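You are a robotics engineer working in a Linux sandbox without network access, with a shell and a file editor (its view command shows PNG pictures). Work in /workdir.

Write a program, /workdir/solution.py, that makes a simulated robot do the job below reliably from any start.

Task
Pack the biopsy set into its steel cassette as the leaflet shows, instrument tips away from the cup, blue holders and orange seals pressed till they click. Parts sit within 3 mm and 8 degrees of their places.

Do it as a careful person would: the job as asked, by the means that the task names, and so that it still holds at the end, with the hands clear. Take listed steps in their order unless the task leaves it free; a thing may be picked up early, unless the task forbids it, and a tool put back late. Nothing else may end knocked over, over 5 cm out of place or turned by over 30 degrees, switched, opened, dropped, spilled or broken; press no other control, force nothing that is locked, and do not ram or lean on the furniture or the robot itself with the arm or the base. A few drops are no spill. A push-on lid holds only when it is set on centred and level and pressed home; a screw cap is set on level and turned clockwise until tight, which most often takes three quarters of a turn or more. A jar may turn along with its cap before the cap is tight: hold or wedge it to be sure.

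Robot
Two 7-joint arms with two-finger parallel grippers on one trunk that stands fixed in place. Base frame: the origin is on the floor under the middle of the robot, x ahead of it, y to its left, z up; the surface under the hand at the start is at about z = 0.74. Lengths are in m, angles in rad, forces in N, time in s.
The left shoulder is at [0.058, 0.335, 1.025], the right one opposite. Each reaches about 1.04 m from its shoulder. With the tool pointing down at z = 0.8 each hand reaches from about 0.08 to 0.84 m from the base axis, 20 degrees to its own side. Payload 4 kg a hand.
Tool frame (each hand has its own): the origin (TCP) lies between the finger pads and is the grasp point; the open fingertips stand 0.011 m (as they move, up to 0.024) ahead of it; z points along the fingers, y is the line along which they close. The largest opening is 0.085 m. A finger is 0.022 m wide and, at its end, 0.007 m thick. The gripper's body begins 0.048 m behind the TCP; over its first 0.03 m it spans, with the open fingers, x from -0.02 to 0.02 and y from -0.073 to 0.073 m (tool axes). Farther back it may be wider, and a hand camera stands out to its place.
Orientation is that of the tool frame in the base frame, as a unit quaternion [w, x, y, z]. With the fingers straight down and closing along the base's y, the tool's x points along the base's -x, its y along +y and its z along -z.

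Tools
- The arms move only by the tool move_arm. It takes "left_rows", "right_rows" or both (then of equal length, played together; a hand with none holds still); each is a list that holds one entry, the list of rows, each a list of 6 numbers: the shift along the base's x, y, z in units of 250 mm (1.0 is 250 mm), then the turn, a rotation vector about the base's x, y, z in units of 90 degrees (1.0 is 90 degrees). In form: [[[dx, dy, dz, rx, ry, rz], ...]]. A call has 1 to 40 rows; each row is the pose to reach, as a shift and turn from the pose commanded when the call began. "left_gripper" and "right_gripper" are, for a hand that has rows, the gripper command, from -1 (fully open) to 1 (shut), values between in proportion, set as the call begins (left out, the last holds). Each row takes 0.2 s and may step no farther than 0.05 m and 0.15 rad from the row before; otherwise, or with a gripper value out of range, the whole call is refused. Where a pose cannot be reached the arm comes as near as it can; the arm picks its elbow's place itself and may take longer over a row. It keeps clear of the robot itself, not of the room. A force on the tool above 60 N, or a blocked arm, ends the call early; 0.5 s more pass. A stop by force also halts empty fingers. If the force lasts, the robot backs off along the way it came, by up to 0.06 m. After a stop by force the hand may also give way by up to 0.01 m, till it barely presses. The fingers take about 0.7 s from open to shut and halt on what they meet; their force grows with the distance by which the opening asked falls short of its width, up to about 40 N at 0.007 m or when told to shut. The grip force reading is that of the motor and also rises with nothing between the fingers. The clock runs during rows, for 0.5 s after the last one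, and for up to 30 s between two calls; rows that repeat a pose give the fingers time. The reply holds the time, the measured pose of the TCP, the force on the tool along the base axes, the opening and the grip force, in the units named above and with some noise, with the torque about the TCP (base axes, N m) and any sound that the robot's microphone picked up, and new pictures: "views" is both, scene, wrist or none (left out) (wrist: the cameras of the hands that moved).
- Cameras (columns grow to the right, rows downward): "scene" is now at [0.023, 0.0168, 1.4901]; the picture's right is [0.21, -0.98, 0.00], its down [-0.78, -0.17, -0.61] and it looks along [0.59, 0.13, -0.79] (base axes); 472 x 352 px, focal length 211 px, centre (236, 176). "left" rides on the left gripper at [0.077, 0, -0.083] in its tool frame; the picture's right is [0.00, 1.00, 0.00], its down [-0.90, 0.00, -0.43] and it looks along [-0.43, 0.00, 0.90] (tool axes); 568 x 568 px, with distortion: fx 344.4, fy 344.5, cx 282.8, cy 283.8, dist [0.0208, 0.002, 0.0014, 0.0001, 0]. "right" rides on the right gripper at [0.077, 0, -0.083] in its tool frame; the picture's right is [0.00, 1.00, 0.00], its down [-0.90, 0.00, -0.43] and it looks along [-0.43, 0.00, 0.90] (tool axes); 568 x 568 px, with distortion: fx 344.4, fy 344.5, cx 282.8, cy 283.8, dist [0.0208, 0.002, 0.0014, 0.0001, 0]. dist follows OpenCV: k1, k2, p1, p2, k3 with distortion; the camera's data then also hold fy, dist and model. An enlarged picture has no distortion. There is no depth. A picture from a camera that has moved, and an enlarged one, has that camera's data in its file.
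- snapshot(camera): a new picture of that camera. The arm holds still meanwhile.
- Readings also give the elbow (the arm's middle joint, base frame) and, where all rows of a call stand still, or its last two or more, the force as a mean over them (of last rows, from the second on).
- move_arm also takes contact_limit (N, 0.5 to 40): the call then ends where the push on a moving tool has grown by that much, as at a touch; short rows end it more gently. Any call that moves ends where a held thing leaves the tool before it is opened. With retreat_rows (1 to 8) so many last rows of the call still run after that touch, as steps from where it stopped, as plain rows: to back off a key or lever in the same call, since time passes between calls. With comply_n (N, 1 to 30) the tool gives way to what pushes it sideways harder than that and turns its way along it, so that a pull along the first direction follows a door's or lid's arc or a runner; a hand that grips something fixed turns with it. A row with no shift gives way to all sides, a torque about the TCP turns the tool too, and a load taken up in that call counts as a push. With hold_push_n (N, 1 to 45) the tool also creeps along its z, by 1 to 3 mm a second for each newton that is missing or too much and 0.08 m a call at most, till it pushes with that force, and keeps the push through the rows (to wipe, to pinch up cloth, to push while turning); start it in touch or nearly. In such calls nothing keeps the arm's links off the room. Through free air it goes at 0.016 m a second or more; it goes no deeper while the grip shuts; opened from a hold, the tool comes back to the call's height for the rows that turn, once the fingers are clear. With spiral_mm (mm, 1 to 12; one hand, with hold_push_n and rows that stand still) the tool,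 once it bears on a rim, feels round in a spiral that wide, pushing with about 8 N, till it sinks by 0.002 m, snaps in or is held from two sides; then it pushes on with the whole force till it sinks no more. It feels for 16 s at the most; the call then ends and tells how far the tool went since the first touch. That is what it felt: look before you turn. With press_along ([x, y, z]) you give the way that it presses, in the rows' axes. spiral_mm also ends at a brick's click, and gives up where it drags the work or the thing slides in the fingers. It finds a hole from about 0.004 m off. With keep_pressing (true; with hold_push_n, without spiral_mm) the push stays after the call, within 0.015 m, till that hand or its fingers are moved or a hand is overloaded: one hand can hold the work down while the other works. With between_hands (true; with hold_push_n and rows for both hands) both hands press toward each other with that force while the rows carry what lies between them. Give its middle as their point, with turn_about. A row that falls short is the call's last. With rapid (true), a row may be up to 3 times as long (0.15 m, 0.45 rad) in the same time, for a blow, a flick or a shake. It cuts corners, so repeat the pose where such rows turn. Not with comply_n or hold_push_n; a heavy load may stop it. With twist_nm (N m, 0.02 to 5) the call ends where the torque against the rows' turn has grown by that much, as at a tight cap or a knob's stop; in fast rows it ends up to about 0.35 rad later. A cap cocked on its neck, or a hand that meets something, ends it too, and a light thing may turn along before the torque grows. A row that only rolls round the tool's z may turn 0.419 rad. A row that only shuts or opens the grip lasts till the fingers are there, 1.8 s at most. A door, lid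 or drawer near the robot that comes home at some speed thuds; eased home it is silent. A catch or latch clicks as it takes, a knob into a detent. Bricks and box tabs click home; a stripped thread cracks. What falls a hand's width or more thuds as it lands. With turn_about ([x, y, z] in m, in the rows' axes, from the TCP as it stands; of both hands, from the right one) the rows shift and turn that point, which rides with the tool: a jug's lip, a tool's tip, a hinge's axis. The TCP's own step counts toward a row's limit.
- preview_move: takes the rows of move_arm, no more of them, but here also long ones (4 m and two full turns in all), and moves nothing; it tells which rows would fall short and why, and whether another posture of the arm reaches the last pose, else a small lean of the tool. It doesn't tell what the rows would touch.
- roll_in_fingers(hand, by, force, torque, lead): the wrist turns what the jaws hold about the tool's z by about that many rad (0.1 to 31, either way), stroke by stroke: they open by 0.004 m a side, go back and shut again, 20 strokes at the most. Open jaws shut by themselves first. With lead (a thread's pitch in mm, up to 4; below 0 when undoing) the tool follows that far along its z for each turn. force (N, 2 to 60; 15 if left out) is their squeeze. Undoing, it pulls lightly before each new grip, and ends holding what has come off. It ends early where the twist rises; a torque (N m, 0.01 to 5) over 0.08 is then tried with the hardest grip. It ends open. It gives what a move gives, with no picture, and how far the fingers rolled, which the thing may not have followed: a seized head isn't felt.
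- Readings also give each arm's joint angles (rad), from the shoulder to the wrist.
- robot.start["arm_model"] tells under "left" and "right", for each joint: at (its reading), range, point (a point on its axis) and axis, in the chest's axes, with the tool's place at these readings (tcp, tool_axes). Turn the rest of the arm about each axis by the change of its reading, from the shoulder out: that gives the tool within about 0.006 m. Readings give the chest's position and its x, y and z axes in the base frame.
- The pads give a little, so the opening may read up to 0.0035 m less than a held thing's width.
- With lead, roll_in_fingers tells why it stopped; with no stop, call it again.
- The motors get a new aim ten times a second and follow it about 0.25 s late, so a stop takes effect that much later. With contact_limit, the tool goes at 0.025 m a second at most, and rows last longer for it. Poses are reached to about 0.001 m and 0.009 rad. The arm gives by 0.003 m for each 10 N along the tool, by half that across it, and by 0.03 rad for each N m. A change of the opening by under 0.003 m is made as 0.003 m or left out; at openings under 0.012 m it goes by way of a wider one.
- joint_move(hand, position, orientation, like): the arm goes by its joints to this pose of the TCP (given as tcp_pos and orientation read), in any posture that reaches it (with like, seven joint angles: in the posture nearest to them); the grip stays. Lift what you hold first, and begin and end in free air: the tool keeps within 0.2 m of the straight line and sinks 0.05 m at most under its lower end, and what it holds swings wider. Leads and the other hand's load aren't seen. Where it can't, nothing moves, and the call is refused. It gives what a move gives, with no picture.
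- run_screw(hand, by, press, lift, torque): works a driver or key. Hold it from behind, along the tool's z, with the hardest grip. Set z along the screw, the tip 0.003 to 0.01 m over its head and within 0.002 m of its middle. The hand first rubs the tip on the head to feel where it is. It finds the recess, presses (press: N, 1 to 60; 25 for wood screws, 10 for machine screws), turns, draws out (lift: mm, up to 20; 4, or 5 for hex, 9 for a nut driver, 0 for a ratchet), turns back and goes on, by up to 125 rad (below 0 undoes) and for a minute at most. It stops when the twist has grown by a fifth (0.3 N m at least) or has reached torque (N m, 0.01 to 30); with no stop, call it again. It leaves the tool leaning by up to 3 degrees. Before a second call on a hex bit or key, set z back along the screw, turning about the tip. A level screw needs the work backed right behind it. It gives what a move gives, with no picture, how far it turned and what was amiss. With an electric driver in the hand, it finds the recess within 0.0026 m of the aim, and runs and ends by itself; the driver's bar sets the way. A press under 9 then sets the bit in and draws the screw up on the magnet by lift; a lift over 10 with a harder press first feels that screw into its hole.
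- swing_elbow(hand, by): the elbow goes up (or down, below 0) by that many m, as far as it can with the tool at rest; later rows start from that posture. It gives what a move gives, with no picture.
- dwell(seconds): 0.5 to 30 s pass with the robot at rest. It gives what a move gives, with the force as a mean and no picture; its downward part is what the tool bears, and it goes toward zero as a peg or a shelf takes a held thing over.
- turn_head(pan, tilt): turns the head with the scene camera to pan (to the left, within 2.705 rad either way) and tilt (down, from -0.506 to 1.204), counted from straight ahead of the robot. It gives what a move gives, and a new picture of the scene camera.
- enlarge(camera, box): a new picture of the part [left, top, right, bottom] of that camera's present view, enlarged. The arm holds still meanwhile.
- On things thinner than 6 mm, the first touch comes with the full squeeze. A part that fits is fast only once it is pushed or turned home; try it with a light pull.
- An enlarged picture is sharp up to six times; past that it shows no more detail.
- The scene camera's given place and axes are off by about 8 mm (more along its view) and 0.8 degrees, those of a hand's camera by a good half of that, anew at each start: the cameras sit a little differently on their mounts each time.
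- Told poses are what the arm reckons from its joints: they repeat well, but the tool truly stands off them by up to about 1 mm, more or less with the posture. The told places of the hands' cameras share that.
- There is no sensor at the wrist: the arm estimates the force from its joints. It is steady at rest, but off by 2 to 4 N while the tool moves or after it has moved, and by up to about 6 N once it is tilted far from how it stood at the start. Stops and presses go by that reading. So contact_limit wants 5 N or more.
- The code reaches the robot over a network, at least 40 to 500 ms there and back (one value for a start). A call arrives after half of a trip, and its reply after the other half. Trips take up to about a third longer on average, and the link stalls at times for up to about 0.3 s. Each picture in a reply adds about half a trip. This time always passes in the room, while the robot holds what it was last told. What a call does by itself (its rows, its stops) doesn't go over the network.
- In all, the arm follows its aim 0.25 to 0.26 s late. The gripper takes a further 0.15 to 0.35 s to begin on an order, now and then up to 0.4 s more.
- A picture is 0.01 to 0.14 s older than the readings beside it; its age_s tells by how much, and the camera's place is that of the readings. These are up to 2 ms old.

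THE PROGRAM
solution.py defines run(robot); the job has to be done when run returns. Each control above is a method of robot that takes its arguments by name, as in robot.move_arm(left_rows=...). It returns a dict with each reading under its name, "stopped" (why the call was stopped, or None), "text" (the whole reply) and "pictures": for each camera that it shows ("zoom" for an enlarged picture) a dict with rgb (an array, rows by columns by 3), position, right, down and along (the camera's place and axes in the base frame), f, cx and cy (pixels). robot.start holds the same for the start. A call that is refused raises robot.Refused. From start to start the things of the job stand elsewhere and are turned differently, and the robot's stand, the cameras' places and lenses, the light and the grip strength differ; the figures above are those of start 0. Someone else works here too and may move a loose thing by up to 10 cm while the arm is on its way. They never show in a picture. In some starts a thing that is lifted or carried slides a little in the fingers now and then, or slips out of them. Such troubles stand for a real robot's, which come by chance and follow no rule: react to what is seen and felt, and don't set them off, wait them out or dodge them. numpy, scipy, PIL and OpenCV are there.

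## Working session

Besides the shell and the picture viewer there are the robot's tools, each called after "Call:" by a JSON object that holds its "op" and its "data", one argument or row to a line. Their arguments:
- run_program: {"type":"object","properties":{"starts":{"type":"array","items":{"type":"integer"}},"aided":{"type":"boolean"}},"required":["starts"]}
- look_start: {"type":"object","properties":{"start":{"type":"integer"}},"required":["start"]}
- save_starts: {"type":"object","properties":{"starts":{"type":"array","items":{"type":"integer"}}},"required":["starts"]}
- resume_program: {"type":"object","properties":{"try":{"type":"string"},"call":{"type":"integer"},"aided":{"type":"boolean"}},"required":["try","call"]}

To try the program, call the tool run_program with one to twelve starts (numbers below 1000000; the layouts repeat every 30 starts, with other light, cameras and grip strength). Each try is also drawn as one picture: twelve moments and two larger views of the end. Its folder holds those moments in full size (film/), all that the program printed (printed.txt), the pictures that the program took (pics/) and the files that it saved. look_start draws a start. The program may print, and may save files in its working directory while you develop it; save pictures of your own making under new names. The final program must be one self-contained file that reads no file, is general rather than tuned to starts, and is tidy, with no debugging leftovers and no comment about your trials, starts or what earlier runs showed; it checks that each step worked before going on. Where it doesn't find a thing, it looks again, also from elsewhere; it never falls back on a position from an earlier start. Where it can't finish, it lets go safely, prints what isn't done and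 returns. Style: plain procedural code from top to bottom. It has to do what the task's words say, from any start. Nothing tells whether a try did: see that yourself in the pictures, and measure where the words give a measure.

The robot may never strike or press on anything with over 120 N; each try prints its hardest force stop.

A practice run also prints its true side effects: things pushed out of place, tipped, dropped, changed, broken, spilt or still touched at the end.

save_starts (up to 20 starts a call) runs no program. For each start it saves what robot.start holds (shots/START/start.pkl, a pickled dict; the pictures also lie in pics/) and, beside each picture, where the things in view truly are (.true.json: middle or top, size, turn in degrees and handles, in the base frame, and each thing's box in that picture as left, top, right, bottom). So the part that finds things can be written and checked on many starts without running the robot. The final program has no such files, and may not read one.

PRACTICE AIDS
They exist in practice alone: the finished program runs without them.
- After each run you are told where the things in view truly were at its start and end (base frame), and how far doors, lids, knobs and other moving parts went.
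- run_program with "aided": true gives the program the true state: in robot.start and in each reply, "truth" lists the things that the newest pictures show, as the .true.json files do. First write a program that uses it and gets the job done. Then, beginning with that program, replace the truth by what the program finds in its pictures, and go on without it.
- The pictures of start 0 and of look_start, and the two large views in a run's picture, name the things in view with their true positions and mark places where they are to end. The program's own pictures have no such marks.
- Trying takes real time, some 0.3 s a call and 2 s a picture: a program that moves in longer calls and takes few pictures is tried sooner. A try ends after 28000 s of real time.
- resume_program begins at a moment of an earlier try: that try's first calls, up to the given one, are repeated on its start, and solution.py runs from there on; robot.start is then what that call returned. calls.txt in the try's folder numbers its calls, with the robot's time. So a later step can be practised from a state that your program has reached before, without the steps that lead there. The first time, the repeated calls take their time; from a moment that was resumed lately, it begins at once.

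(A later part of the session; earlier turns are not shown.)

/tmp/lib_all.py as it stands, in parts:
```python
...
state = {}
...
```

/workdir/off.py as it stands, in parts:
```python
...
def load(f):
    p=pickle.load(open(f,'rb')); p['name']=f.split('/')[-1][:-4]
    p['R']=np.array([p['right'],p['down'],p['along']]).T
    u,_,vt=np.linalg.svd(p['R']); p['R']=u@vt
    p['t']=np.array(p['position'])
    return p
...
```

```bash
cd /workdir; cat src/e_see.py; cat src/t_capture.py; cat dev.py; cat det1.py; cat fit1.py
```

```text
# ---------------------------------------------------------------- finding things in pictures

def hidden(points, eye, things):
    """Which points these things keep from the eye's sight."""
    covered = np.zeros(len(points), bool)
    for name, pose in things:
        local = apply(inverse(pose), points)
        sight = apply(inverse(pose), eye) - local
        for piece in SHAPES[name]["solids"]:
            normals, offsets = piece["planes"][:, :3].T, piece["planes"][:, 3]
            rate = sight @ normals + 1e-12
            crossing = -(local @ normals + offsets + 0.15 * MM) / rate
            covered |= np.where(rate > 0, crossing, 1).min(axis=1) > np.where(rate < 0, crossing, 0).max(axis=1)
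    return covered


def in_sight(view, points, things):
    pixels = project(view, points)
    seen = ((pixels > 4) & (pixels < len(view["rgb"]) - 5)).all(axis=1)
    seen[seen] = ~hidden(points[seen], view["camera"][:3, 3], [*things, *fingers(view["tool"], view["width"])])
    return seen


def outline(view, name, pose):
    """The points of a shape's outline and creases that a view shows, and the edges' directions there."""
    points, directions, n1, n2 = SHAPES[name]["edges"].transpose(1, 0, 2)
    sight = apply(inverse(pose), view["camera"][:3, 3]) - points
    faces = (n1 * sight).sum(axis=1) > 0, (n2 * sight).sum(axis=1) > 0
    shown = (faces[0] != faces[1]) | (faces[0] & ((n1 * n2).sum(axis=1) < 0.5))
    points, directions = apply(pose, points[shown]), directions[shown] @ pose[:3, :3].T
    shown = ~hidden(points, view["camera"][:3, 3], [(name, pose)])
    return points[shown], directions[shown]


def edge_offsets(view, pixels, normals, reach):
    """How far along its normal each pixel's edge lies, within `reach` pixels, and how distinct it is."""
    stride = max(reach / 6, 0.5)
    steps = np.arange(-9, 10) * stride
    image = cv2.GaussianBlur(view["rgb"], (0, 0), max(0.6, 0.7 * stride))
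    along = np.c_[-normals[:, 1], normals[:, 0]] * stride
    profile = sum(cv2.remap(image, np.float32((pixels + k * along)[:, None] + steps[:, None] * normals[:, None]),
                            None, cv2.INTER_LINEAR, borderMode=cv2.BORDER_REPLICATE) for k in (-2, 0, 2)) / 3
    slope = length(profile[:, 2:] - profile[:, :-2]) / (length(profile.mean(axis=1))[:, None] + 40)
    before, at, after = slope[:, :-2], slope[:, 1:-1], slope[:, 2:]
    peaks = np.where((at >= before) & (at > after), at, 0)
    best = (peaks / (peaks + 0.08) * np.exp(-(steps[2:-2] / stride / 7) ** 2)).argmax(axis=1)
    before, at, after, peak = (a[np.arange(len(best)), best] for a in (before, at, after, peaks))
    offsets = steps[2:-2][best] + 0.5 * stride * (after - before) / np.maximum(2 * at - before - after, 1e-6)
    return np.clip(offsets, -8 * stride, 8 * stride), peak ** 2 / (peak ** 2 + 0.03 ** 2)


def refine(views, name, pose, slack, reaches=(4, 2.5, 1.5, 1), axes=np.eye(4), screens=()):
    """Draws a shape onto the edges in the views. Returns its pose and the share of its edges found.

    slack tells how far it may be off along the axes (mm) and about them (degrees).
    """
    slack = np.array(slack) * ([MM] * 3 + [np.pi / 180] * 3)
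    frame, start, total = placed_at(axes, apply(pose, SHAPES[name]["middle"])), pose, np.zeros(6)
    for reach in reaches:
        rows, missing, lever = [], 0, placed_at(axes, apply(pose, SHAPES[name]["middle"]))
        for view in views:
            points, directions = outline(view, name, pose)
            seen = in_sight(view, points, screens)
            points, directions, missing = points[seen], directions[seen], missing + np.sum(~seen)
            if len(points) < 12:
                continue
            pixels, scale = project(view, points), pixel_size(view, frame[:3, 3]) / MM
            normals = unit(project(view, points + MM * directions) - pixels) @ [[0, 1], [-1, 0]]
            offsets, weights = edge_offsets(view, pixels, normals, reach / scale)
            slopes = [((project(view, apply(lever @ nudge(step) @ inverse(lever), points)) - pixels) * normals).sum(axis=1)
                      for step in np.eye(6) * 1e-5]
            rows.append(np.c_[np.transpose(slopes) * 1e5 * scale * slack, offsets * scale, weights,
                              np.full(len(points), max(0.25, 0.7 * scale))])
        if not rows:
            return pose, 0.0
        rows = np.vstack(rows)
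        slopes, offsets, weights, fine = rows[:, :6], *rows[:, 6:].T
        step = np.zeros(6)
        for tolerance in (0.6 * reach, 0.4 * reach, 0.25 * reach, 0.2 * reach):
            trust = weights / (1 + ((offsets - slopes @ step) / tolerance) ** 2) ** 2 / tolerance ** 2 * 30 / len(rows)
            step = np.linalg.solve(slopes.T * trust @ slopes + np.eye(6), slopes.T * trust @ offsets - total)
        total += step
        pose = frame @ nudge(total * slack) @ inverse(frame) @ start
    return pose, np.sum(weights * np.exp(-((offsets - slopes @ step) / (2 * fine)) ** 2)) / (len(rows) + 0.25 * missing)


def likeness(rgb, colour):
    """How well pixels match a colour, from 0 to 1; shade counts for little."""
    wanted = np.log(np.float32(colour) + 10)
    excess = np.log(np.maximum(rgb, 0) + 10) - wanted
    shade = excess.mean(axis=-1)
    hue = length(excess - shade[..., None]) / (0.07 + 0.3 * length(wanted - wanted.mean()))
    return np.exp(-hue ** 2 - (shade / 0.6) ** 2)


def colour_match(view, name, pose):
    """How well the coloured solid of a part agrees with the picture."""
    part = SHAPES[name]
    points = apply(pose, part["middle"] + 0.7 * (part["solids"][0]["edges"][:, 0] - part["middle"]))
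    pixels = project(view, points[in_sight(view, points, [])]).round().astype(int)
    return likeness(view["rgb"][pixels[:, 1], pixels[:, 0]], part["colour"]).mean() if len(pixels) else 0.0


def ground_at(point, name=None):
    """The height at which a part rests there: on its stand, the cassette's floor, the board or the table."""
    x, y, _ = apply(inverse(state["board"]), point) / MM
    if name in INSTRUMENTS and abs(x + 74) < 15 and abs(y - 221) < 60:
        level = 17.7
    elif name == "lid" and abs(x + 83) < 40 and abs(y) < 40:
        level = 16
    elif abs(x - 80) < 70 and abs(y) < 115:
        level = 12
    else:
        level = 8 if abs(x) < 170 and abs(y) < 290 else 0
    return state["board"][2, 3] + level * MM


def stood(name, orientation, spot):
    """The pose of a shape that stands on the ground with its middle over a spot."""
    middle, corners = (apply(orientation, SHAPES[name][key]) for key in ("middle", "corners"))
    return placed_at(orientation, [*(spot - middle)[:2], ground_at(spot, name) - corners[:, 2].min()])


def stood_in_line(view, name, orientation, pixel):
    """The same, with its middle on the ray through a pixel."""
    pose = stood(name, orientation, cast(view, pixel, state["board"][2, 3] + 15 * MM)[0])
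    return stood(name, orientation, cast(view, pixel, apply(pose, SHAPES[name]["middle"])[2])[0])


def edge_field(view, plane, half, pixel):
    """The strength and direction of the edges on a plane, as two channels of the doubled angle."""
    image = np.log(cv2.GaussianBlur(rectify(view, view["rgb"], plane, half, pixel), (0, 0), 0.7) + 25)
    slope = (cv2.Sobel(image, cv2.CV_32F, 1, 0) + 1j * cv2.Sobel(image, cv2.CV_32F, 0, 1)) / 8
    field = (slope ** 2).sum(axis=2) / ((np.abs(slope) ** 2).sum(axis=2) + 0.025 ** 2)
    return np.float32(np.dstack([field.real, field.imag]))


def scan(view, name, pixel, orientations, reach):
    """Slides a shape's outline about a pixel in each orientation. Returns scores and poses, best first."""
    level = shift(*cast(view, pixel, state["board"][2, 3] + 8 * MM)[0])
    cell = np.clip(SHAPES[name]["size"] / 110, 0.7 * MM, 2 * MM)
    radius, leeway = int((0.62 * SHAPES[name]["size"] + 16 * MM) / cell), int(reach / cell)
    field = edge_field(view, level, (radius + leeway) * cell, cell)
    results = []
    for orientation in orientations:
        points, directions = outline(view, name, stood_in_line(view, name, orientation, pixel))
        a, b = ((cast(view, project(view, p), level[2, 3]) - level[:3, 3]) / cell for p in (points, points + MM * directions))
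        doubled = 2 * np.arctan2((b - a)[:, 1], (b - a)[:, 0])
        cells = np.clip(a[:, :2].round().astype(int) + radius, 0, 2 * radius)
        kernel = np.zeros((2 * radius + 1, 2 * radius + 1, 2), np.float32)
        np.add.at(kernel, (cells[:, 1], cells[:, 0]), -np.c_[np.cos(doubled), np.sin(doubled)] / len(points))
        _, score, _, (u, v) = cv2.minMaxLoc(cv2.matchTemplate(field, kernel, cv2.TM_CCORR))
        spot = apply(level, np.array([u - leeway, v - leeway, 0]) * cell)
        results.append((score, stood_in_line(view, name, orientation, project(view, spot))))
    return sorted(results, key=lambda result: -result[0])


def coloured_spots(view, name):
    """The pixels at which a part's colour gathers in a patch of about its size."""
    middle = cast(view, [len(view["rgb"]) / 2] * 2, state["board"][2, 3] + 15 * MM)[0]
    scale = pixel_size(view, middle)
    small = cv2.resize(view["rgb"], None, fx=0.5, fy=0.5, interpolation=cv2.INTER_AREA)
    like = likeness(small, SHAPES[name]["colour"])
    sigma = np.ptp(SHAPES[name]["solids"][0]["corners"], axis=0).max() / 4 / (2 * scale)
    gathered = cv2.GaussianBlur(like, (0, 0), sigma) - cv2.GaussianBlur(like, (0, 0), 2.5 * sigma)
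    peaks = (gathered >= cv2.dilate(gathered, np.ones((2 * int(1.5 * sigma) + 3,) * 2))) & (gathered > 0.025)
    pixels = (np.argwhere(peaks)[np.argsort(-gathered[peaks]), ::-1] * 2 + 0.5).reshape(-1, 2)
    spots = cast(view, pixels, middle[2])
    along = apply(inverse(state["board"]), spots)[:, 0]
    return pixels[(along > -0.215) & (along < 0.37) & in_sight(view, spots, screens())][:6]


def middle_of(name, pose):
    return apply(pose, SHAPES[name]["middle"])


def core(name, pose):
    """Points inside the coloured solid of a part."""
    return apply(pose, 0.8 * SHAPES[name]["solids"][0]["edges"][:, 0] + 0.2 * SHAPES[name]["middle"])


def overlap(first, second):
    return cKDTree(core(*first)).query(core(*second))[0].min() < 2.5 * MM or length(middle_of(*first) - middle_of(*second)) < 11 * MM


def possible(name, pose, solids):
    """Whether a part could be there: on the table, and inside no fixture and no packed part."""
    upper = core(name, pose)
    upper = upper[upper[:, 2] >= np.median(upper[:, 2])]
    return (apply(inverse(state["board"]), middle_of(name, pose))[0] > -0.212 and gaps(upper, solids).min() > -0.5 * MM
            and not any(overlap((name, pose), thing) for thing in packed_things() if thing[0] == name))


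def screens():
    return [thing for thing in fixtures() if thing[0] in ("walls", "leaflet")]


def fit_loose(views, name, pose):
    tilt = 7 if name in ("bar", "block") else 4
    pose, quality = refine(views, name, pose, (5, 5, 3, tilt, tilt, 5), screens=screens())
    return {"name": name, "pose": pose, "quality": quality * min(1, 0.4 + max(colour_match(view, name, pose) for view in views))}


def detect(view, name, any_way_up=False):
    """All that looks like this part in a view."""
    size, solids = SHAPES[name]["size"], obstacles(fixtures() + packed_things())
    step = int(np.clip(0.6 / size, 3, 15))
    found = []
    for pixel in coloured_spots(view, name):
        for rest, period in RESTS[KIND[name]][:3 if any_way_up else 2]:
            ranked = scan(view, name, pixel, [turn(Z, yaw) @ rest for yaw in range(0, period, step)], 0.2 * size + 6 * MM)
            turned_round = [r for r in ranked if angle_between(r[1][:3, 2], ranked[0][1][:3, 2]) > 120]
            for score, pose in ranked[:1] + turned_round[:1]:
                if score > 0.2 and colour_match(view, name, pose) > 0.15 and possible(name, pose, solids):
                    found.append(fit_loose([view], name, pose))
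    return [part for part in found if part["quality"] > 0.3 and possible(name, part["pose"], solids)]


def count_loose(name):
    """How many parts of this name are not yet packed."""
    return [step[0] for step in STEPS].count(name) - [thing[0] for thing in state["packed"]].count(name)


def remember(found):
    """Keeps, of the old and the new sightings, the best that agree with the set and with each other."""
    kept = []
    for part in sorted(found + state["loose"], key=lambda part: -part["quality"]):
        refuted = any(name == part["name"] and length(spot - middle_of(name, part["pose"])) < 10 * MM
                      and part["quality"] < quality + 0.1 for name, spot, quality in state["refuted"])
        if not refuted and [k["name"] for k in kept].count(part["name"]) < count_loose(part["name"]) and not any(
                overlap((part["name"], part["pose"]), (k["name"], k["pose"])) for k in kept):
            kept.append(part)
    state["loose"] = kept


def take_stock(view):
    """Brings the list of loose parts up to date with a view."""
    remember([part for name in KIND if count_loose(name) for part in detect(view, name)])


TABLE_HEIGHT, FLOOR_HEIGHT = 0.74, 0.012
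def begin(robot):
    state.update(robot=robot, reply=robot.start, clicks=0)
    state["aim"] = {hand: tool_pose(hand) for hand in HANDS}
    state["mount"] = {hand: inverse(tool_pose(hand)) @ told_camera(robot.start["pictures"][hand]) for hand in HANDS}
    state["skew"] = {hand: np.eye(4) for hand in HANDS}
    state["balance"] = {hand: np.ones(3, np.float32) for hand in HANDS}
def run(robot):
    begin(robot)
    truth = {}
    park("right")
    state["cassette"] = find_cassette("left")
    note("rough", brief(state["cassette"]))
    for hand in HANDS:
        calibrate(hand)
        B = state["cassette"] @ shift(-0.08, 0, -0.012)
        for x, y in ((0.19, 0.13), (0.19, 0.40), (-0.11, 0.40), (-0.11, 0.13)):
            y *= SIDE[hand]
            look_from(hand, apply(B, np.array([x - 0.06, y, 0.38])))
            v = photo(hand, apply(B, np.array([x, y, 0])), 0.21)
            note("TAG survey", v["n"])
        things = robot.start["truth"]
        for t in things:
            n = t["name"]; p = np.array(t["centre"])
            if "board" in n or n == "cassette" or "leaflet" in n or "bin" in n or n in ("ball probe", "tissue tamper", "blunt obturator") or (p[1] > B[1, 3] - 0.001) != (hand == "left"):
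                continue
            if p[0] > B[0, 3] + 0.17: p = p - 0.0 * X
            side = np.cross(Z, unit((p - shoulder(hand)) * [1, 1, 0]))
            back = np.cross(Z, side)
            for s in (-1, 1):
                try: look_from(hand, p + s * 0.075 * side + (0.05 if p[0] > B[0, 3] + 0.15 else 0.02) * back + (0.3 if p[0] > B[0, 3] + 0.15 else 0.22) * Z)
                except Trouble: note("no look"); continue
                v = photo(hand, p, 0.16 if "lid" in n else 0.08)
                note("TAG", n, v["n"])
        park(hand)
    pickle.dump({k: state[k] for k in ("mount", "balance", "cassette")} | {"truth": robot.start["truth"]}, open("state.pkl", "wb"))
import glob, pickle, sys, numpy as np
np.set_printoptions(precision=2,suppress=True,linewidth=170)
src="".join(open(f).read() for f in sorted(glob.glob('/workdir/src/[a-s]_*.py')))
open('/tmp/lib_all.py','w').write(src)
exec(compile(src,'/tmp/lib_all.py','exec'))
def note(*w): print(*w)
def lv(run,n):
    v=pickle.load(open('/workdir/runs/%s/v%03d.pkl'%(run,n),'rb'))
    v['rgb']=(v['rgb']*v['balance']).astype(np.float32)
    return v
def gridrect(v,plane,half,pixel,step=10,gain=1.3):
    im=np.clip(rectify(v,v['rgb'].astype(np.float32),plane,half,pixel)*gain,0,255).astype(np.uint8)[:,:,::-1].copy()
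    h,w=im.shape[:2]
    for k in range(-300,300):
        u=int(round(w//2+k*MM/pixel)); t=int(round(h//2+k*MM/pixel))
        if 0<=u<w:
            cv2.line(im,(u,0),(u,10 if k%5==0 else 4),(0,0,255),1)
            if k%step==0: cv2.putText(im,str(k),(u+2,22),0,0.4,(0,0,255),1); im[::4,u]=(0,0,255)
        if 0<=t<h:
            cv2.line(im,(0,t),(10 if k%5==0 else 4,t),(0,0,255),1)
            if k%step==0: cv2.putText(im,str(k),(12,t-2),0,0.4,(0,0,255),1); im[t,::4]=(0,0,255)
    return im
def stack(ims,out='m.png'):
    w=max(i.shape[1] for i in ims)
    cv2.imwrite(out,np.vstack([np.pad(i,((0,4),(0,w-i.shape[1]),(0,0))) for i in ims]))
def row(ims):
    h=max(i.shape[0] for i in ims)
    return np.hstack([np.pad(i,((0,h-i.shape[0]),(0,4),(0,0))) for i in ims])
from fit1 import *
import time
def setup(R):
    S=pickle.load(open('runs/%s/state.pkl'%R,'rb')); state['cassette']=S['cassette']; state['board']=S['cassette']@shift(-0.08,0,-0.012)
    V=[lv(R,n) for t,n in tags(R) if t=='survey']
    res=[]
    for v in (V[0],V[4]):
        r=scan(v,'leaflet',project(v,apply(state['board'],np.array([0.32,0,0.088]))),[turn(Z,y) for y in range(-14,15,2)],0.07)
        res.append(refine([V[0],V[1],V[4],V[5]],'leaflet',r[0][1],(20,20,1,0.1,0.1,3),reaches=(16,10,6,3,2)))
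    state['leaflet']=max(res,key=lambda r:r[1])[0]
    return V
def centre(name,pose):
    c=SHAPES[name]['corners']; return apply(pose,(c.max(0)+c.min(0))/2)
if __name__=='__main__':
  for s in map(int,sys.argv[1:]):
    R='011_start%d'%s; V=setup(R); found=[]; t0=time.time(); state.update(loose=[],packed=[],refuted=[])
    for v in V:
        for name in KIND: found+=detect(v,name)
    remember(found); kept=[(k['quality'],k['name'],k['pose']) for k in state['loose']]
    for name in KIND:
        rest=[k for k in found if k['name']==name and not any(length(middle_of(name,k['pose'])-middle_of(n,p))<0.025 and n==name for q,n,p in kept)]
        if rest: k=max(rest,key=lambda k:k['quality']); kept.append((k['quality'],name,k['pose']))
    print(R,'%.0f s'%(time.time()-t0),len(found))
    T=truth(R)
    for name in KIND:
        o=[]
        for q,n,p in kept:
            if n==name:
                c=centre(n,p); ts=[t for t in T if NAMES.get(t['name'])==n]
                d=min([length(c-t['centre']) for t in ts]+[9])
                o.append('%.2f '%q+('ok%.1f'%(d/MM) if d<0.008 else 'BAD(%d,%d)'%tuple((c-state['board'][:3,3])[:2]/MM))+' t%d'%angle_between(p[:3,2],Z))
        print('  ',name,'|'.join(o[:5]),end=';')
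    print()
from dev import *
NAMES={'white guide bush':'white bush','black guide bush':'black bush','pink guide bush':'pink bush','small steel cup':'cup','steam indicator vial':'vial','tamper seal':'seal','silicone guide block':'block','notched silicone bar':'bar','cassette lid':'lid','depth gauge':'purple gauge','ball probe':'red probe','tissue tamper':'green tamper','blunt obturator':'yellow obturator'}
def tags(R):
    return [(' '.join(l.split()[3:-1]),int(l.split()[-1])) for l in open('/workdir/runs/%s/log.txt'%R) if ' TAG ' in l]
def truth(R): return pickle.load(open('/workdir/runs/%s/state.pkl'%R,'rb'))['truth']
def overlay(v,name,pose,half=None,size=260,col=(0,0,255)):
    c=project(v,apply(pose,SHAPES[name]['corners'])); m=(c.min(0)+c.max(0))/2; r=np.ptp(c,axis=0).max()*0.62+4; k=size/(2*r)
    A=np.array([[k,0,size/2-k*m[0]],[0,k,size/2-k*m[1]]])
    im=cv2.warpAffine(np.clip(v['rgb']*1.3,0,255).astype(np.uint8)[:,:,::-1],A,(size,size),flags=cv2.INTER_CUBIC)
    for p in project(v,outline(v,name,pose)[0])@A[:,:2].T+A[:,2]: cv2.circle(im,tuple(np.round(p*16).astype(int).tolist()),10,col,-1,cv2.LINE_AA,4)
    return im
if __name__=='__main__':
  C={}
  for R in ['010_start0']+['011_start%d'%s for s in (1,2,6,7,9)]:
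    T=tags(R); T=[t for t in T if t[0]!='survey']
    for (n,a),(n2,b) in zip(T[::2],T[1::2]):
        V=[lv(R,a),lv(R,b)]
        for v in V: v['rgb']=v['rgb'].astype(np.float32)
        t=min([t for t in truth(R) if t['name']==n],key=lambda t:length(project(V[0],np.array(t['centre']))-284))
        if t['tilt'] or NAMES[n] in('bar',): continue
        name=NAMES[n]; P=shift(*t['centre'][:2],t['foot_top_z'][0])@turn(Z,t['yaw']+(90 if name=='block' else 0))
        p,q=refine(V,name,P,(5,5,5,4,4,4))
        top=apply(p,SHAPES[name]['middle']*[1,1,0]+Z*SHAPES[name]['solids'][0]['corners'][:,2].max()+(Y*0.008 if name=='block' else X*0.004 if 'bush' in name else 0))
        cols=[np.median(rectify(v,v['rgb'],placed_at(np.eye(4),top),0.0015,0.0003).reshape(-1,3),0) for v in V]
        C.setdefault(name,[]).append(np.mean(cols,0))
        print(R[-1],name.ljust(11),'q %.2f'%q,'d',(p-P)[:3,3]/MM,'tilt %.1f'%angle_between(p[:3,2],Z),'rgb',np.mean(cols,0).round())
```

View /workdir/start0/pics/000_scene.png

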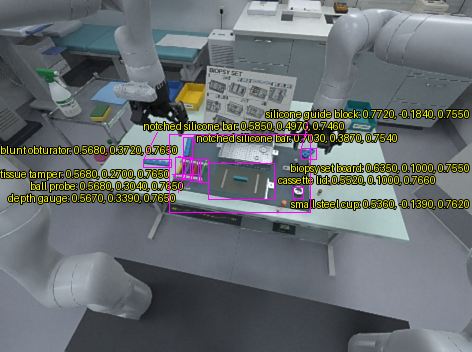

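```bash
cd /workdir; cat vm.py; ls runs runs/011_start1 shots | head -120; cat runs/011_start1/log.txt | head -60; python3 -c "
import pickle
S=pickle.load(open('runs/011_start1/state.pkl','rb'))
for t in S['truth']: print(t)
"
```

```text
from dev import *
# vm.py run cols size n n n
run=sys.argv[1];cols=int(sys.argv[2]);sz=int(sys.argv[3]);ims=[]
for n in sys.argv[4:]:
    a=np.clip(lv(run,int(n))['rgb'],0,255).astype(np.uint8)[:,:,::-1]
    a=cv2.resize(a,(sz,sz),interpolation=cv2.INTER_AREA); cv2.putText(a,n,(3,14),0,0.5,(0,255,255),1); ims.append(a)
while len(ims)%cols: ims.append(np.zeros((sz,sz,3),np.uint8))
cv2.imwrite('m.png',np.vstack([np.hstack(ims[i:i+cols]) for i in range(0,len(ims),cols)]))
runs:
002_start0
003_start0
004_start0
004_start1
004_start2
004_start3
005_start0
006_start6
007_start6
008_start6
009_start6
010_start0
011_start1
011_start2
011_start6
011_start7
011_start9

runs/011_start1:
calls.txt
film
film.png
log.txt
pics
printed.txt
solution.py
state.pkl
v001.pkl
v002.pkl
v003.pkl
v004.pkl
v005.pkl
v006.pkl
v007.pkl
v008.pkl
v009.pkl
v010.pkl
v011.pkl
v012.pkl
v013.pkl
v014.pkl
v015.pkl
v016.pkl
v017.pkl
v018.pkl
v019.pkl
v020.pkl
v021.pkl
v022.pkl
v023.pkl
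v024.pkl
v025.pkl
v026.pkl
v027.pkl
v028.pkl
v029.pkl
v030.pkl
v031.pkl
v032.pkl
v033.pkl
v034.pkl
v035.pkl
v036.pkl
v037.pkl
v038.pkl
v039.pkl
v040.pkl
v041.pkl
v042.pkl
v043.pkl
v044.pkl
v045.pkl

shots:
0
1
2
3
4
5
6
7
8
9
   8.1     0      r [360.0, -519.8, 1030.4] [1.6, 5.0, -31.3] err [0.0, 0.2, 0.4] F [0.4, -0.5, 0.1] w 0.0853 0.1
  16.4     0      l [559.4, 45.1, 1016.8] [-4.8, -17.5, -30.0] err [0.1, 0.3, -0.2] F [0.6, -1.1, -0.1] w 0.0853 0.1
  16.4     0 enlarge keys ['stopped', 'text', '1.24 times; it has an f, cx and cy of its own', 'truth', 'pictures'] ['position', 'right', 'down', 'along', 'f', 'cx', 'cy', 'age_s', 'rgb']
  16.4     0     photo 1
  16.4     0 rough [659.3, 6.3, 752.0] [0.0, 0.0, 0.0]
  18.6     0      l [597.9, 42.0, 972.6] [-6.2, -24.4, -28.5] err [0.5, 0.5, 0.6] F [1.8, 0.1, 1.6] w 0.0853 0.1
  18.6     0     photo 2
  18.6     0 calib 153 [-0.2, 0.2, -2.2, -0.3, 0.6, 0.0, 1.2, -6.4, -2.2, 1.7] rms 0.063
  24.5     0      l [608.0, 43.6, 910.3] [-18.5, -13.2, 50.4] err [0.2, -0.8, -0.0] F [1.1, -1.4, 0.0] w 0.0853 0.0
  24.5     0     photo 3
  24.5     1 calib 149 [-2.6, -3.8, -4.1, 1.3, 3.1, 1.1, 6.0, -7.3, -0.5, 0.5] rms 0.099
  28.9     1      l [621.1, 38.8, 945.0] [-13.4, -2.5, 100.9] err [-0.1, -0.4, -0.1] F [1.0, 1.1, -0.3] w 0.0853 0.1
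  28.9     1     photo 4
  28.9     1 calib 141 [-2.5, -3.2, -9.6, -3.9, 0.7, 8.4, 4.1, -5.7, 4.7, -7.6] rms 0.122
  33.9     1      l [567.2, -6.8, 865.0] [13.2, -36.1, -21.6] err [-0.2, 0.0, 0.2] F [1.6, -0.1, -0.6] w 0.0853 0.0
  33.9     1     photo 5
  33.9     1 calib 168 [-4.1, -5.2, -6.2, -6.6, 6.3, 5.5, 4.9, -6.5, 1.1, -3.5] rms 0.221
  43.3     1      l [618.5, 99.4, 886.3] [-29.0, -25.6, -33.8] err [-0.4, 0.1, -0.6] F [0.1, -2.0, 0.4] w 0.0853 0.0
  43.3     1     photo 6
  43.3     1 calib 155 [-3.8, -4.9, -6.1, -5.4, 5.5, 5.8, 4.9, -6.5, 1.0, -4.7] rms 0.236
  48.1     1      l [615.0, 30.2, 902.7] [10.2, -18.7, -112.8] err [0.0, 0.0, -0.4] F [0.7, -0.3, -0.5] w 0.0853 0.1
  48.1     1     photo 7
  48.1     1 calib 161 [-3.6, -5.1, -6.2, -5.9, 5.2, 3.3, 5.0, -6.5, 1.1, -2.3] rms 0.255
  48.1     1 cassette [664.4, -0.2, 753.1] [0.0, 0.0, -0.1] steel [174.12212 186.89554 194.62909] mount [84.4, -2.7, -86.6] [-20.6, -20.0, 88.6]
  54.2     1      l [662.5, 142.7, 1012.8] [-2.7, -17.9, -17.2] err [-0.2, -0.4, 0.2] F [1.9, -0.6, -0.4] w 0.0853 0.0
  54.2     1     photo 8
  54.2     1 TAG survey 8
  57.2     1      l [662.3, 391.7, 1012.7] [0.7, -18.2, 5.4] err [0.2, -0.1, 0.1] F [0.4, -0.4, 1.6] w 0.0853 0.0
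  57.2     1     photo 9
  57.2     1 TAG survey 9
  60.6     1      l [362.8, 387.9, 1012.9] [2.0, -18.0, 10.3] err [-0.1, 0.0, 0.3] F [2.6, 1.3, -0.9] w 0.0853 0.0
  60.6     1     photo 10
  60.6     1 TAG survey 10
  64.2     1      l [367.1, 155.5, 1012.8] [-4.9, -17.8, -29.7] err [0.2, 0.9, 0.2] F [1.4, -0.2, 0.1] w 0.0853 0.1
  64.2     1     photo 11
  64.2     1 TAG survey 11
  67.4     1      l [413.8, 192.9, 887.6] [-1.3, -8.0, -21.6] err [-0.6, -0.3, 0.1] F [0.4, 0.5, 1.0] w 0.0853 0.0
  67.4     1     photo 12
  67.4     1 TAG depth gauge 12
  69.9     1      l [441.2, 316.8, 887.7] [-0.3, -8.1, -2.3] err [-0.1, 0.1, 0.2] F [-0.1, 0.9, -1.8] w 0.0853 0.1
  69.9     1     photo 13
  69.9     1 TAG depth gauge 13
  74.0     1      l [277.4, 28.5, 877.0] [-3.7, -7.4, -54.2] err [0.3, -0.5, 0.5] F [0.8, 0.9, -2.0] w 0.0853 0.0
  74.0     1     photo 14
  74.0     1 TAG pink guide bush 14
  76.6     1      l [366.4, 118.0, 877.1] [-2.6, -7.7, -35.0] err [0.2, -0.1, 0.6] F [2.1, 0.2, 1.2] w 0.0853 0.2
  76.6     1     photo 15
  76.6     1 TAG pink guide bush 15
  79.1     1      l [394.6, -5.7, 882.7] [-4.8, -12.1, -45.1] err [0.0, -0.5, 0.1] F [-0.7, -0.9, -1.2] w 0.0853 0.1
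  79.1     1     photo 16
  79.1     1 TAG cassette lid 16
  81.5     1      l [475.8, 100.0, 883.2] [-3.4, -12.7, -28.9] err [0.6, -0.0, 0.6] F [1.6, -1.5, 0.6] w 0.0853 0.1
  81.5     1     photo 17
  81.5     1 TAG cassette lid 17
  84.5     1      l [295.5, 208.5, 881.7] [-0.9, -3.2, -27.5] err [-0.7, 0.1, 0.6] F [-0.1, -0.1, -0.2] w 0.0853 0.0
  84.5     1     photo 18
  84.5     1 TAG notched silicone bar 18
  87.0     1      l [326.9, 319.6, 881.9] [-0.1, -2.9, -2.6] err [-0.6, -0.0, 0.8] F [-1.2, -0.5, -1.1] w 0.0853 0.0
  87.0     1     photo 19
  87.0     1 TAG notched silicone bar 19
{'name': 'ball probe', 'centre': [0.518, 0.204, 0.765], 'size': [0.123, 0.014, 0.014], 'yaw': 180.0, 'tilt': 15, 'foot_top_z': [0.756, 0.773]}
{'name': 'blunt obturator', 'centre': [0.518, 0.272, 0.765], 'size': [0.123, 0.014, 0.014], 'yaw': 180.0, 'tilt': 15, 'foot_top_z': [0.756, 0.773]}
{'name': 'tissue tamper', 'centre': [0.518, 0.17, 0.765], 'size': [0.123, 0.014, 0.014], 'yaw': 180.0, 'tilt': 15, 'foot_top_z': [0.756, 0.773]}
{'name': 'depth gauge', 'centre': [0.517, 0.239, 0.765], 'size': [0.123, 0.014, 0.014], 'yaw': -180.0, 'tilt': 15, 'foot_top_z': [0.756, 0.773]}
{'name': 'white guide bush', 'centre': [0.637, -0.269, 0.762], 'size': [0.013, 0.013, 0.029], 'yaw': -70.0, 'tilt': 0, 'foot_top_z': [0.748, 0.777]}
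{'name': 'black guide bush', 'centre': [0.698, -0.305, 0.746], 'size': [0.013, 0.013, 0.029], 'yaw': 3.0, 'tilt': 86, 'foot_top_z': [0.736, 0.755]}
{'name': 'pink guide bush', 'centre': [0.388, 0.012, 0.754], 'size': [0.013, 0.013, 0.029], 'yaw': 171.0, 'tilt': 0, 'foot_top_z': [0.74, 0.769]}
{'name': 'small steel cup', 'centre': [0.645, -0.189, 0.762], 'size': [0.036, 0.036, 0.028], 'yaw': -73.0, 'tilt': 0, 'foot_top_z': [0.748, 0.776]}
{'name': 'steam indicator vial', 'centre': [0.469, -0.241, 0.764], 'size': [0.016, 0.016, 0.032], 'yaw': 176.0, 'tilt': 0, 'foot_top_z': [0.748, 0.78]}
{'name': 'cassette lid', 'centre': [0.502, 0.0, 0.766], 'size': [0.284, 0.146, 0.021], 'yaw': -90.0, 'tilt': 0, 'foot_top_z': [0.756, 0.777]}
{'name': 'notched silicone bar', 'centre': [0.407, 0.241, 0.752], 'size': [0.012, 0.124, 0.023], 'yaw': 180.0, 'tilt': 76, 'foot_top_z': [0.74, 0.765]}
{'name': 'notched silicone bar', 'centre': [0.689, 0.246, 0.754], 'size': [0.012, 0.124, 0.023], 'yaw': 140.0, 'tilt': 90, 'foot_top_z': [0.748, 0.76]}
{'name': 'silicone guide block', 'centre': [0.695, -0.255, 0.755], 'size': [0.024, 0.072, 0.015], 'yaw': -90.0, 'tilt': 0, 'foot_top_z': [0.748, 0.763]}
{'name': 'tamper seal', 'centre': [0.834, -0.301, 0.748], 'size': [0.018, 0.018, 0.017], 'yaw': -116.0, 'tilt': 0, 'foot_top_z': [0.74, 0.757]}
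{'name': 'tamper seal', 'centre': [0.531, -0.271, 0.756], 'size': [0.018, 0.018, 0.017], 'yaw': -179.0, 'tilt': 0, 'foot_top_z': [0.748, 0.765]}
{'name': 'biopsy set board', 'centre': [0.585, 0.0, 0.755], 'size': [0.58, 0.34, 0.031], 'yaw': -90.0, 'tilt': 0, 'foot_top_z': [0.74, 0.771]}
```

```bash
cd /workdir; grep -h "TAG survey" runs/011_start1/log.txt | awk '{print $NF}' | tr '\n' ' '; python3 vm.py 011_start1 4 400 $(grep -h "TAG survey" runs/011_start1/log.txt | awk '{print $NF}'); ls runs/004_start0/pics runs/003_start0/pics | head -60; cat leaf1.py
```

```text
8 9 10 11 28 29 30 31 runs/003_start0/pics:
000_left.json
000_left.png
000_right.json
000_right.png
000_scene.json
000_scene.png
002_right.json
002_right.png
003_zoom.json
003_zoom.png
004_zoom.json
004_zoom.png
005_zoom.json
005_zoom.png
006_zoom.json
006_zoom.png
007_zoom.json
007_zoom.png
009_zoom.json
009_zoom.png
010_right.json
010_right.png
011_right.json
011_right.png
012_right.json
012_right.png
014_right.json
014_right.png

runs/004_start0/pics:
000_left.json
000_left.png
000_right.json
000_right.png
000_scene.json
000_scene.png
002_right.json
002_right.png
from fit1 import *
ims=[]
for R in ['011_start%d'%s for s in (1,2,6,7,9)]:
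    S=pickle.load(open('runs/%s/state.pkl'%R,'rb')); state['cassette']=S['cassette']; state['board']=placed_at(S['cassette']@shift(-0.08),0)+0; state['board'][:3,3]=(S['cassette']@shift(-0.08,0,-0.012))[:3,3]
    V=[lv(R,n) for t,n in tags(R) if t=='survey']
    p,q=refine(V,'board',state['board'],(2,2,1,0.01,0.01,1),screens=[('walls',S['cassette']),('floor',S['cassette'])]); print(R,'board',brief(p),q)
    state['board']=p
    res=[]
    for v in (V[0],V[4]):
        r=scan(v,'leaflet',project(v,apply(state['board'],np.array([0.32,0,0.088]))),[turn(Z,y) for y in range(-14,15,2)],0.07)
        print('  ',r[0][0],brief(inverse(p)@r[0][1]))
        res.append(refine([V[0],V[1],V[4],V[5]],'leaflet',r[0][1],(20,20,1,0.1,0.1,3),reaches=(16,10,6,3,2)))
        print('     ',res[-1][1],brief(inverse(p)@res[-1][0]))
    P=max(res,key=lambda r:r[1])[0]
    o=[]
    for v in (V[0],V[1],V[4],V[5]):
        im=np.clip(v['rgb'],0,255).astype(np.uint8)[:,:,::-1].copy()
        for n,pp in (('leaflet',P),('board',p),('walls',S['cassette'])):
          for u in project(v,outline(v,n,pp)[0]):
            if abs(u).max()<1000: cv2.circle(im,tuple(u.round().astype(int).tolist()),1,(0,0,255),-1)
        o.append(cv2.resize(im,(390,390),interpolation=cv2.INTER_AREA))
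    ims.append(row(o))
stack(ims[2:])
```

View /workdir/m.png

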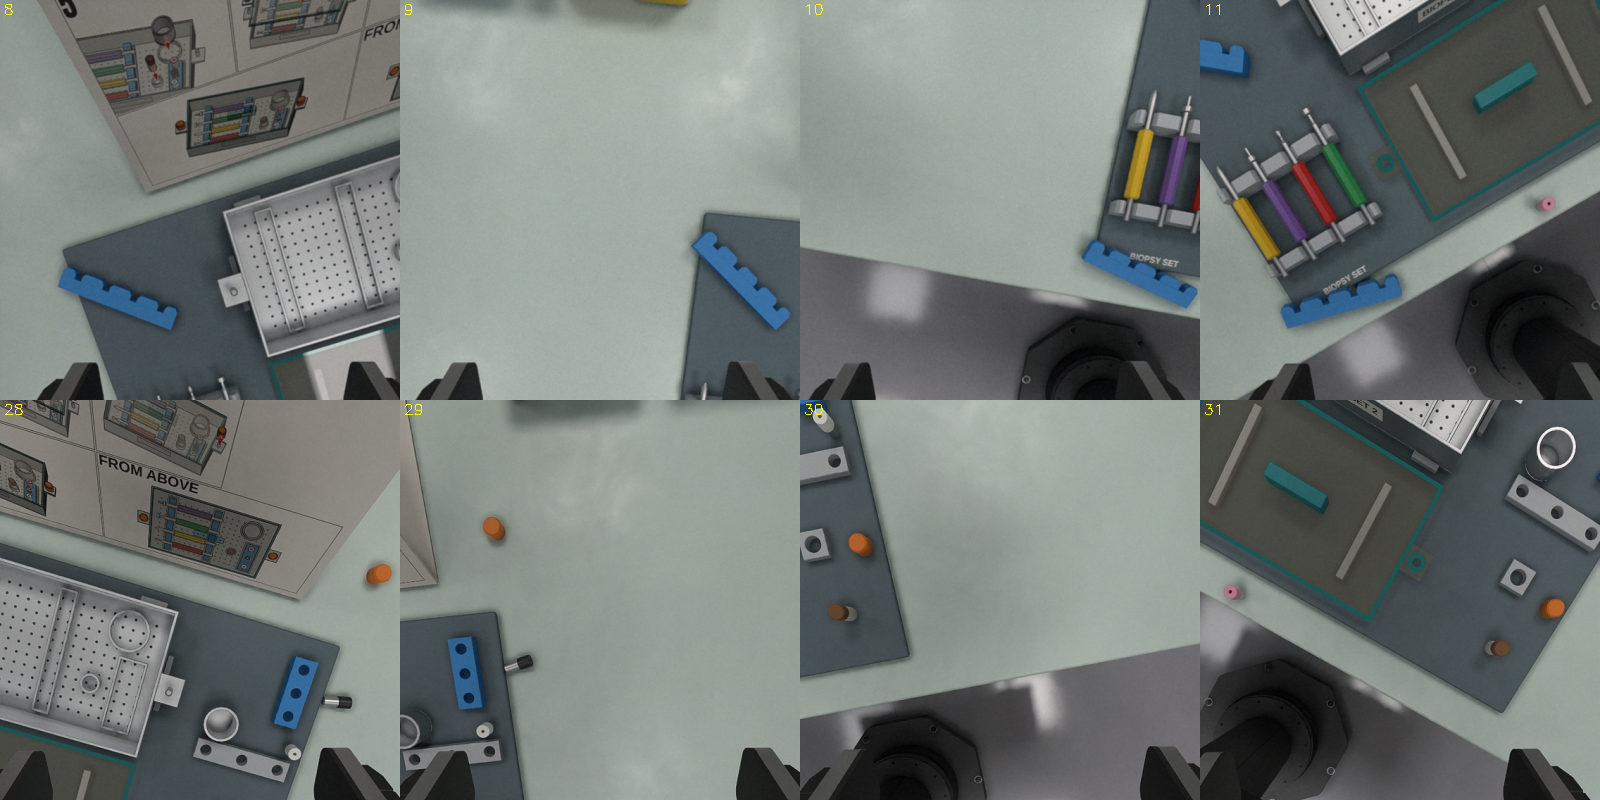

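```bash
cd /workdir; python3 - <<'E'
import cv2,numpy as np
ims=[cv2.imread('runs/003_start0/pics/%03d_zoom.png'%n) for n in (3,4,5,6,7,9)]
ims=[cv2.resize(i,(520,520)) for i in ims]
cv2.imwrite('m.png',np.vstack([np.hstack(ims[:3]),np.hstack(ims[3:])]))
E
cat runs/010_start0/printed.txt | head; ls start0 start0/pics shots/0 shots/0/pics; cat runs/009_start6/solution.py | tail -70
```

```text
shots/0:
pics
start.pkl

shots/0/pics:
000_left.json
000_left.png
000_left.true.json
000_right.json
000_right.png
000_right.true.json
000_scene.json
000_scene.png
000_scene.true.json

start0:
pics

start0/pics:
000_left.json
000_left.png
000_right.json
000_right.png
000_scene.json
000_scene.png
    S['robot']=robot; S['r']=robot.start
    for h in('left','right'): sync(h)
def sync(h):
    r=S['r']; S[h]=(np.array(r[h+'_tcp_pos']),q2R(r[h+'_orientation']))
def move(h,p=None,R=None,grip=None,step=0.04,ast=0.14,hold=0,**kw):
    p0,R0=S[h]
    p=p0 if p is None else np.array(p,float); R=R0 if R is None else R
    rv=Rot.from_matrix(R@R0.T).as_rotvec(); d=p-p0
    n=max(1,int(np.ceil(max(np.linalg.norm(d)/step,np.linalg.norm(rv)/ast))))
    rows=[list(d*k/n/0.25)+list(rv*k/n/(np.pi/2)) for k in range(1,n+1)]
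    rows+= [rows[-1]]*hold
    a={h+'_rows':[[[float(x) for x in r] for r in rows]]}
    if grip is not None: a[h+'_gripper']=float(np.clip(1-2*grip/0.085,-1,1))
    r=S['robot'].move_arm(**a,**kw); S['r']=r
    S[h]=(p,R)
    e=np.array(r[h+'_tcp_pos'])-p
    ea=Rot.from_matrix(q2R(r[h+'_orientation'])@R.T).as_rotvec()
    extra=[l for l in r['text'].split('\n') if not re.match(r'(time|left_|right_|chest|head|(left|right) joints allow)',l)]
    log(h,'t',r['time'],'to',np.round(p,4),'err mm',np.round(e*1000,1),'deg',np.round(np.degrees(ea),2),'F',r[h+'_ft_force'],'w',r[h+'_gripper_width'],r[h+'_grasp_force'],'stop',r['stopped'],extra)
    if r['stopped'] or 'out of reach' in r['text']: sync(h)
    return r
def keep(r,h,name):
    p=dict(list(r['pictures'].values())[0]); p['reply']={k:v for k,v in r.items() if k!='pictures'}; p['hand']=h; p['last']={k:v for k,v in S['r'].items() if k!='pictures'}
    S['n']+=1
    pickle.dump(p,open(f"v{S['n']:03d}_{name}.pkl",'wb'))
    cv2.imwrite(f"v{S['n']:03d}_{name}.png",p['rgb'][:,:,::-1])
    return p
def snap(h,name='s'): return keep(S['robot'].snapshot(camera=h),h,name)
def zoom(h,b,name='z'): return keep(S['robot'].enlarge(camera=h,box=[int(x) for x in b]),h,name)
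CAMP=np.array([0.077,0,-0.083]); CAMA=np.array([-0.43,0,0.903])
def aim(h,t,dist,R,**kw):
    return move(h,np.array(t)-R@(CAMP+CAMA*dist),R,**kw)
def zoomat(h,t,half,name):
    r=S['r']; p=np.array(r[h+'_tcp_pos']); R=q2R(r[h+'_orientation'])
    c=R.T@(np.array(t)-p)-CAMP
    z=c@CAMA; u=283+344*c[1]/z; v=284+344*(c@np.array([-0.903,0,-0.43]))/z
    s=max(47,344*half/z); u=np.clip(u,s,568-s); v=np.clip(v,s,568-s)
    return zoom(h,[u-s,v-s,u+s,v+s],name)
def truth(n): return [np.array(t['centre']) for t in S['robot'].start['truth'] if n in t['name']]
def Q(R):
    q=Rot.from_matrix(R).as_quat(); return [float(q[3]),float(q[0]),float(q[1]),float(q[2])]
def jm(h,p,R,like=None):
    kw={'like':like} if like else {}
    r=S['robot'].joint_move(hand=h,position=[float(x) for x in p],orientation=Q(R),**kw); S['r']=r
    S[h]=(np.array(p),R)
def meas(h): r=S['r']; return np.array(r[h+'_tcp_pos']),q2R(r[h+'_orientation'])
def settle(h,p,R,n=4):
    for i in range(n):
        pm,Rm=meas(h); pc,Rc=S[h]
        e=np.array(p)-pm; ea=Rot.from_matrix(R@Rm.T)
        log('   settle',np.round(e*1000,1),np.round(np.degrees(ea.as_rotvec()),2))
        if np.linalg.norm(e)<0.00025 and ea.magnitude()<0.004: break
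        move(h,pc+e,ea.as_matrix()@Rc,hold=1)
def tr(n):
    r=S['robot'].snapshot(camera='scene')
    log('TRUTH',[(t['name'],t['centre'],t['yaw'],t['tilt'],t['foot_top_z']) for t in r['truth'] if n in t['name']])
def run(robot):
    init(robot)
    h='right'
    move(h,[0.592,-0.187,0.85],OUT,grip=0.0,hold=3)
    aim(h,[0.58,-0.187,0.77],0.17,Rz(90)@Ry(10)@OUT); zoomat(h,[0.58,-0.187,0.775],0.04,'b')
    move(h,[0.592,-0.187,0.85],OUT)
    for x,z in((0.597,0.79),(0.563,0.795)):
        move(h,[x,-0.187,0.83])
        move(h,[x,-0.187,z+0.024+0.001])
        for k in range(12):
            r=move(h,S[h][0]-[0,0,0.002],hold=1)
            if r['stopped'] or abs(r[h+'_ft_force'][2])>25: break
        move(h,[x,-0.187,0.83]); tr('bush')
    aim(h,[0.58,-0.187,0.77],0.17,Rz(90)@Ry(10)@OUT); zoomat(h,[0.58,-0.187,0.775],0.04,'b')
```

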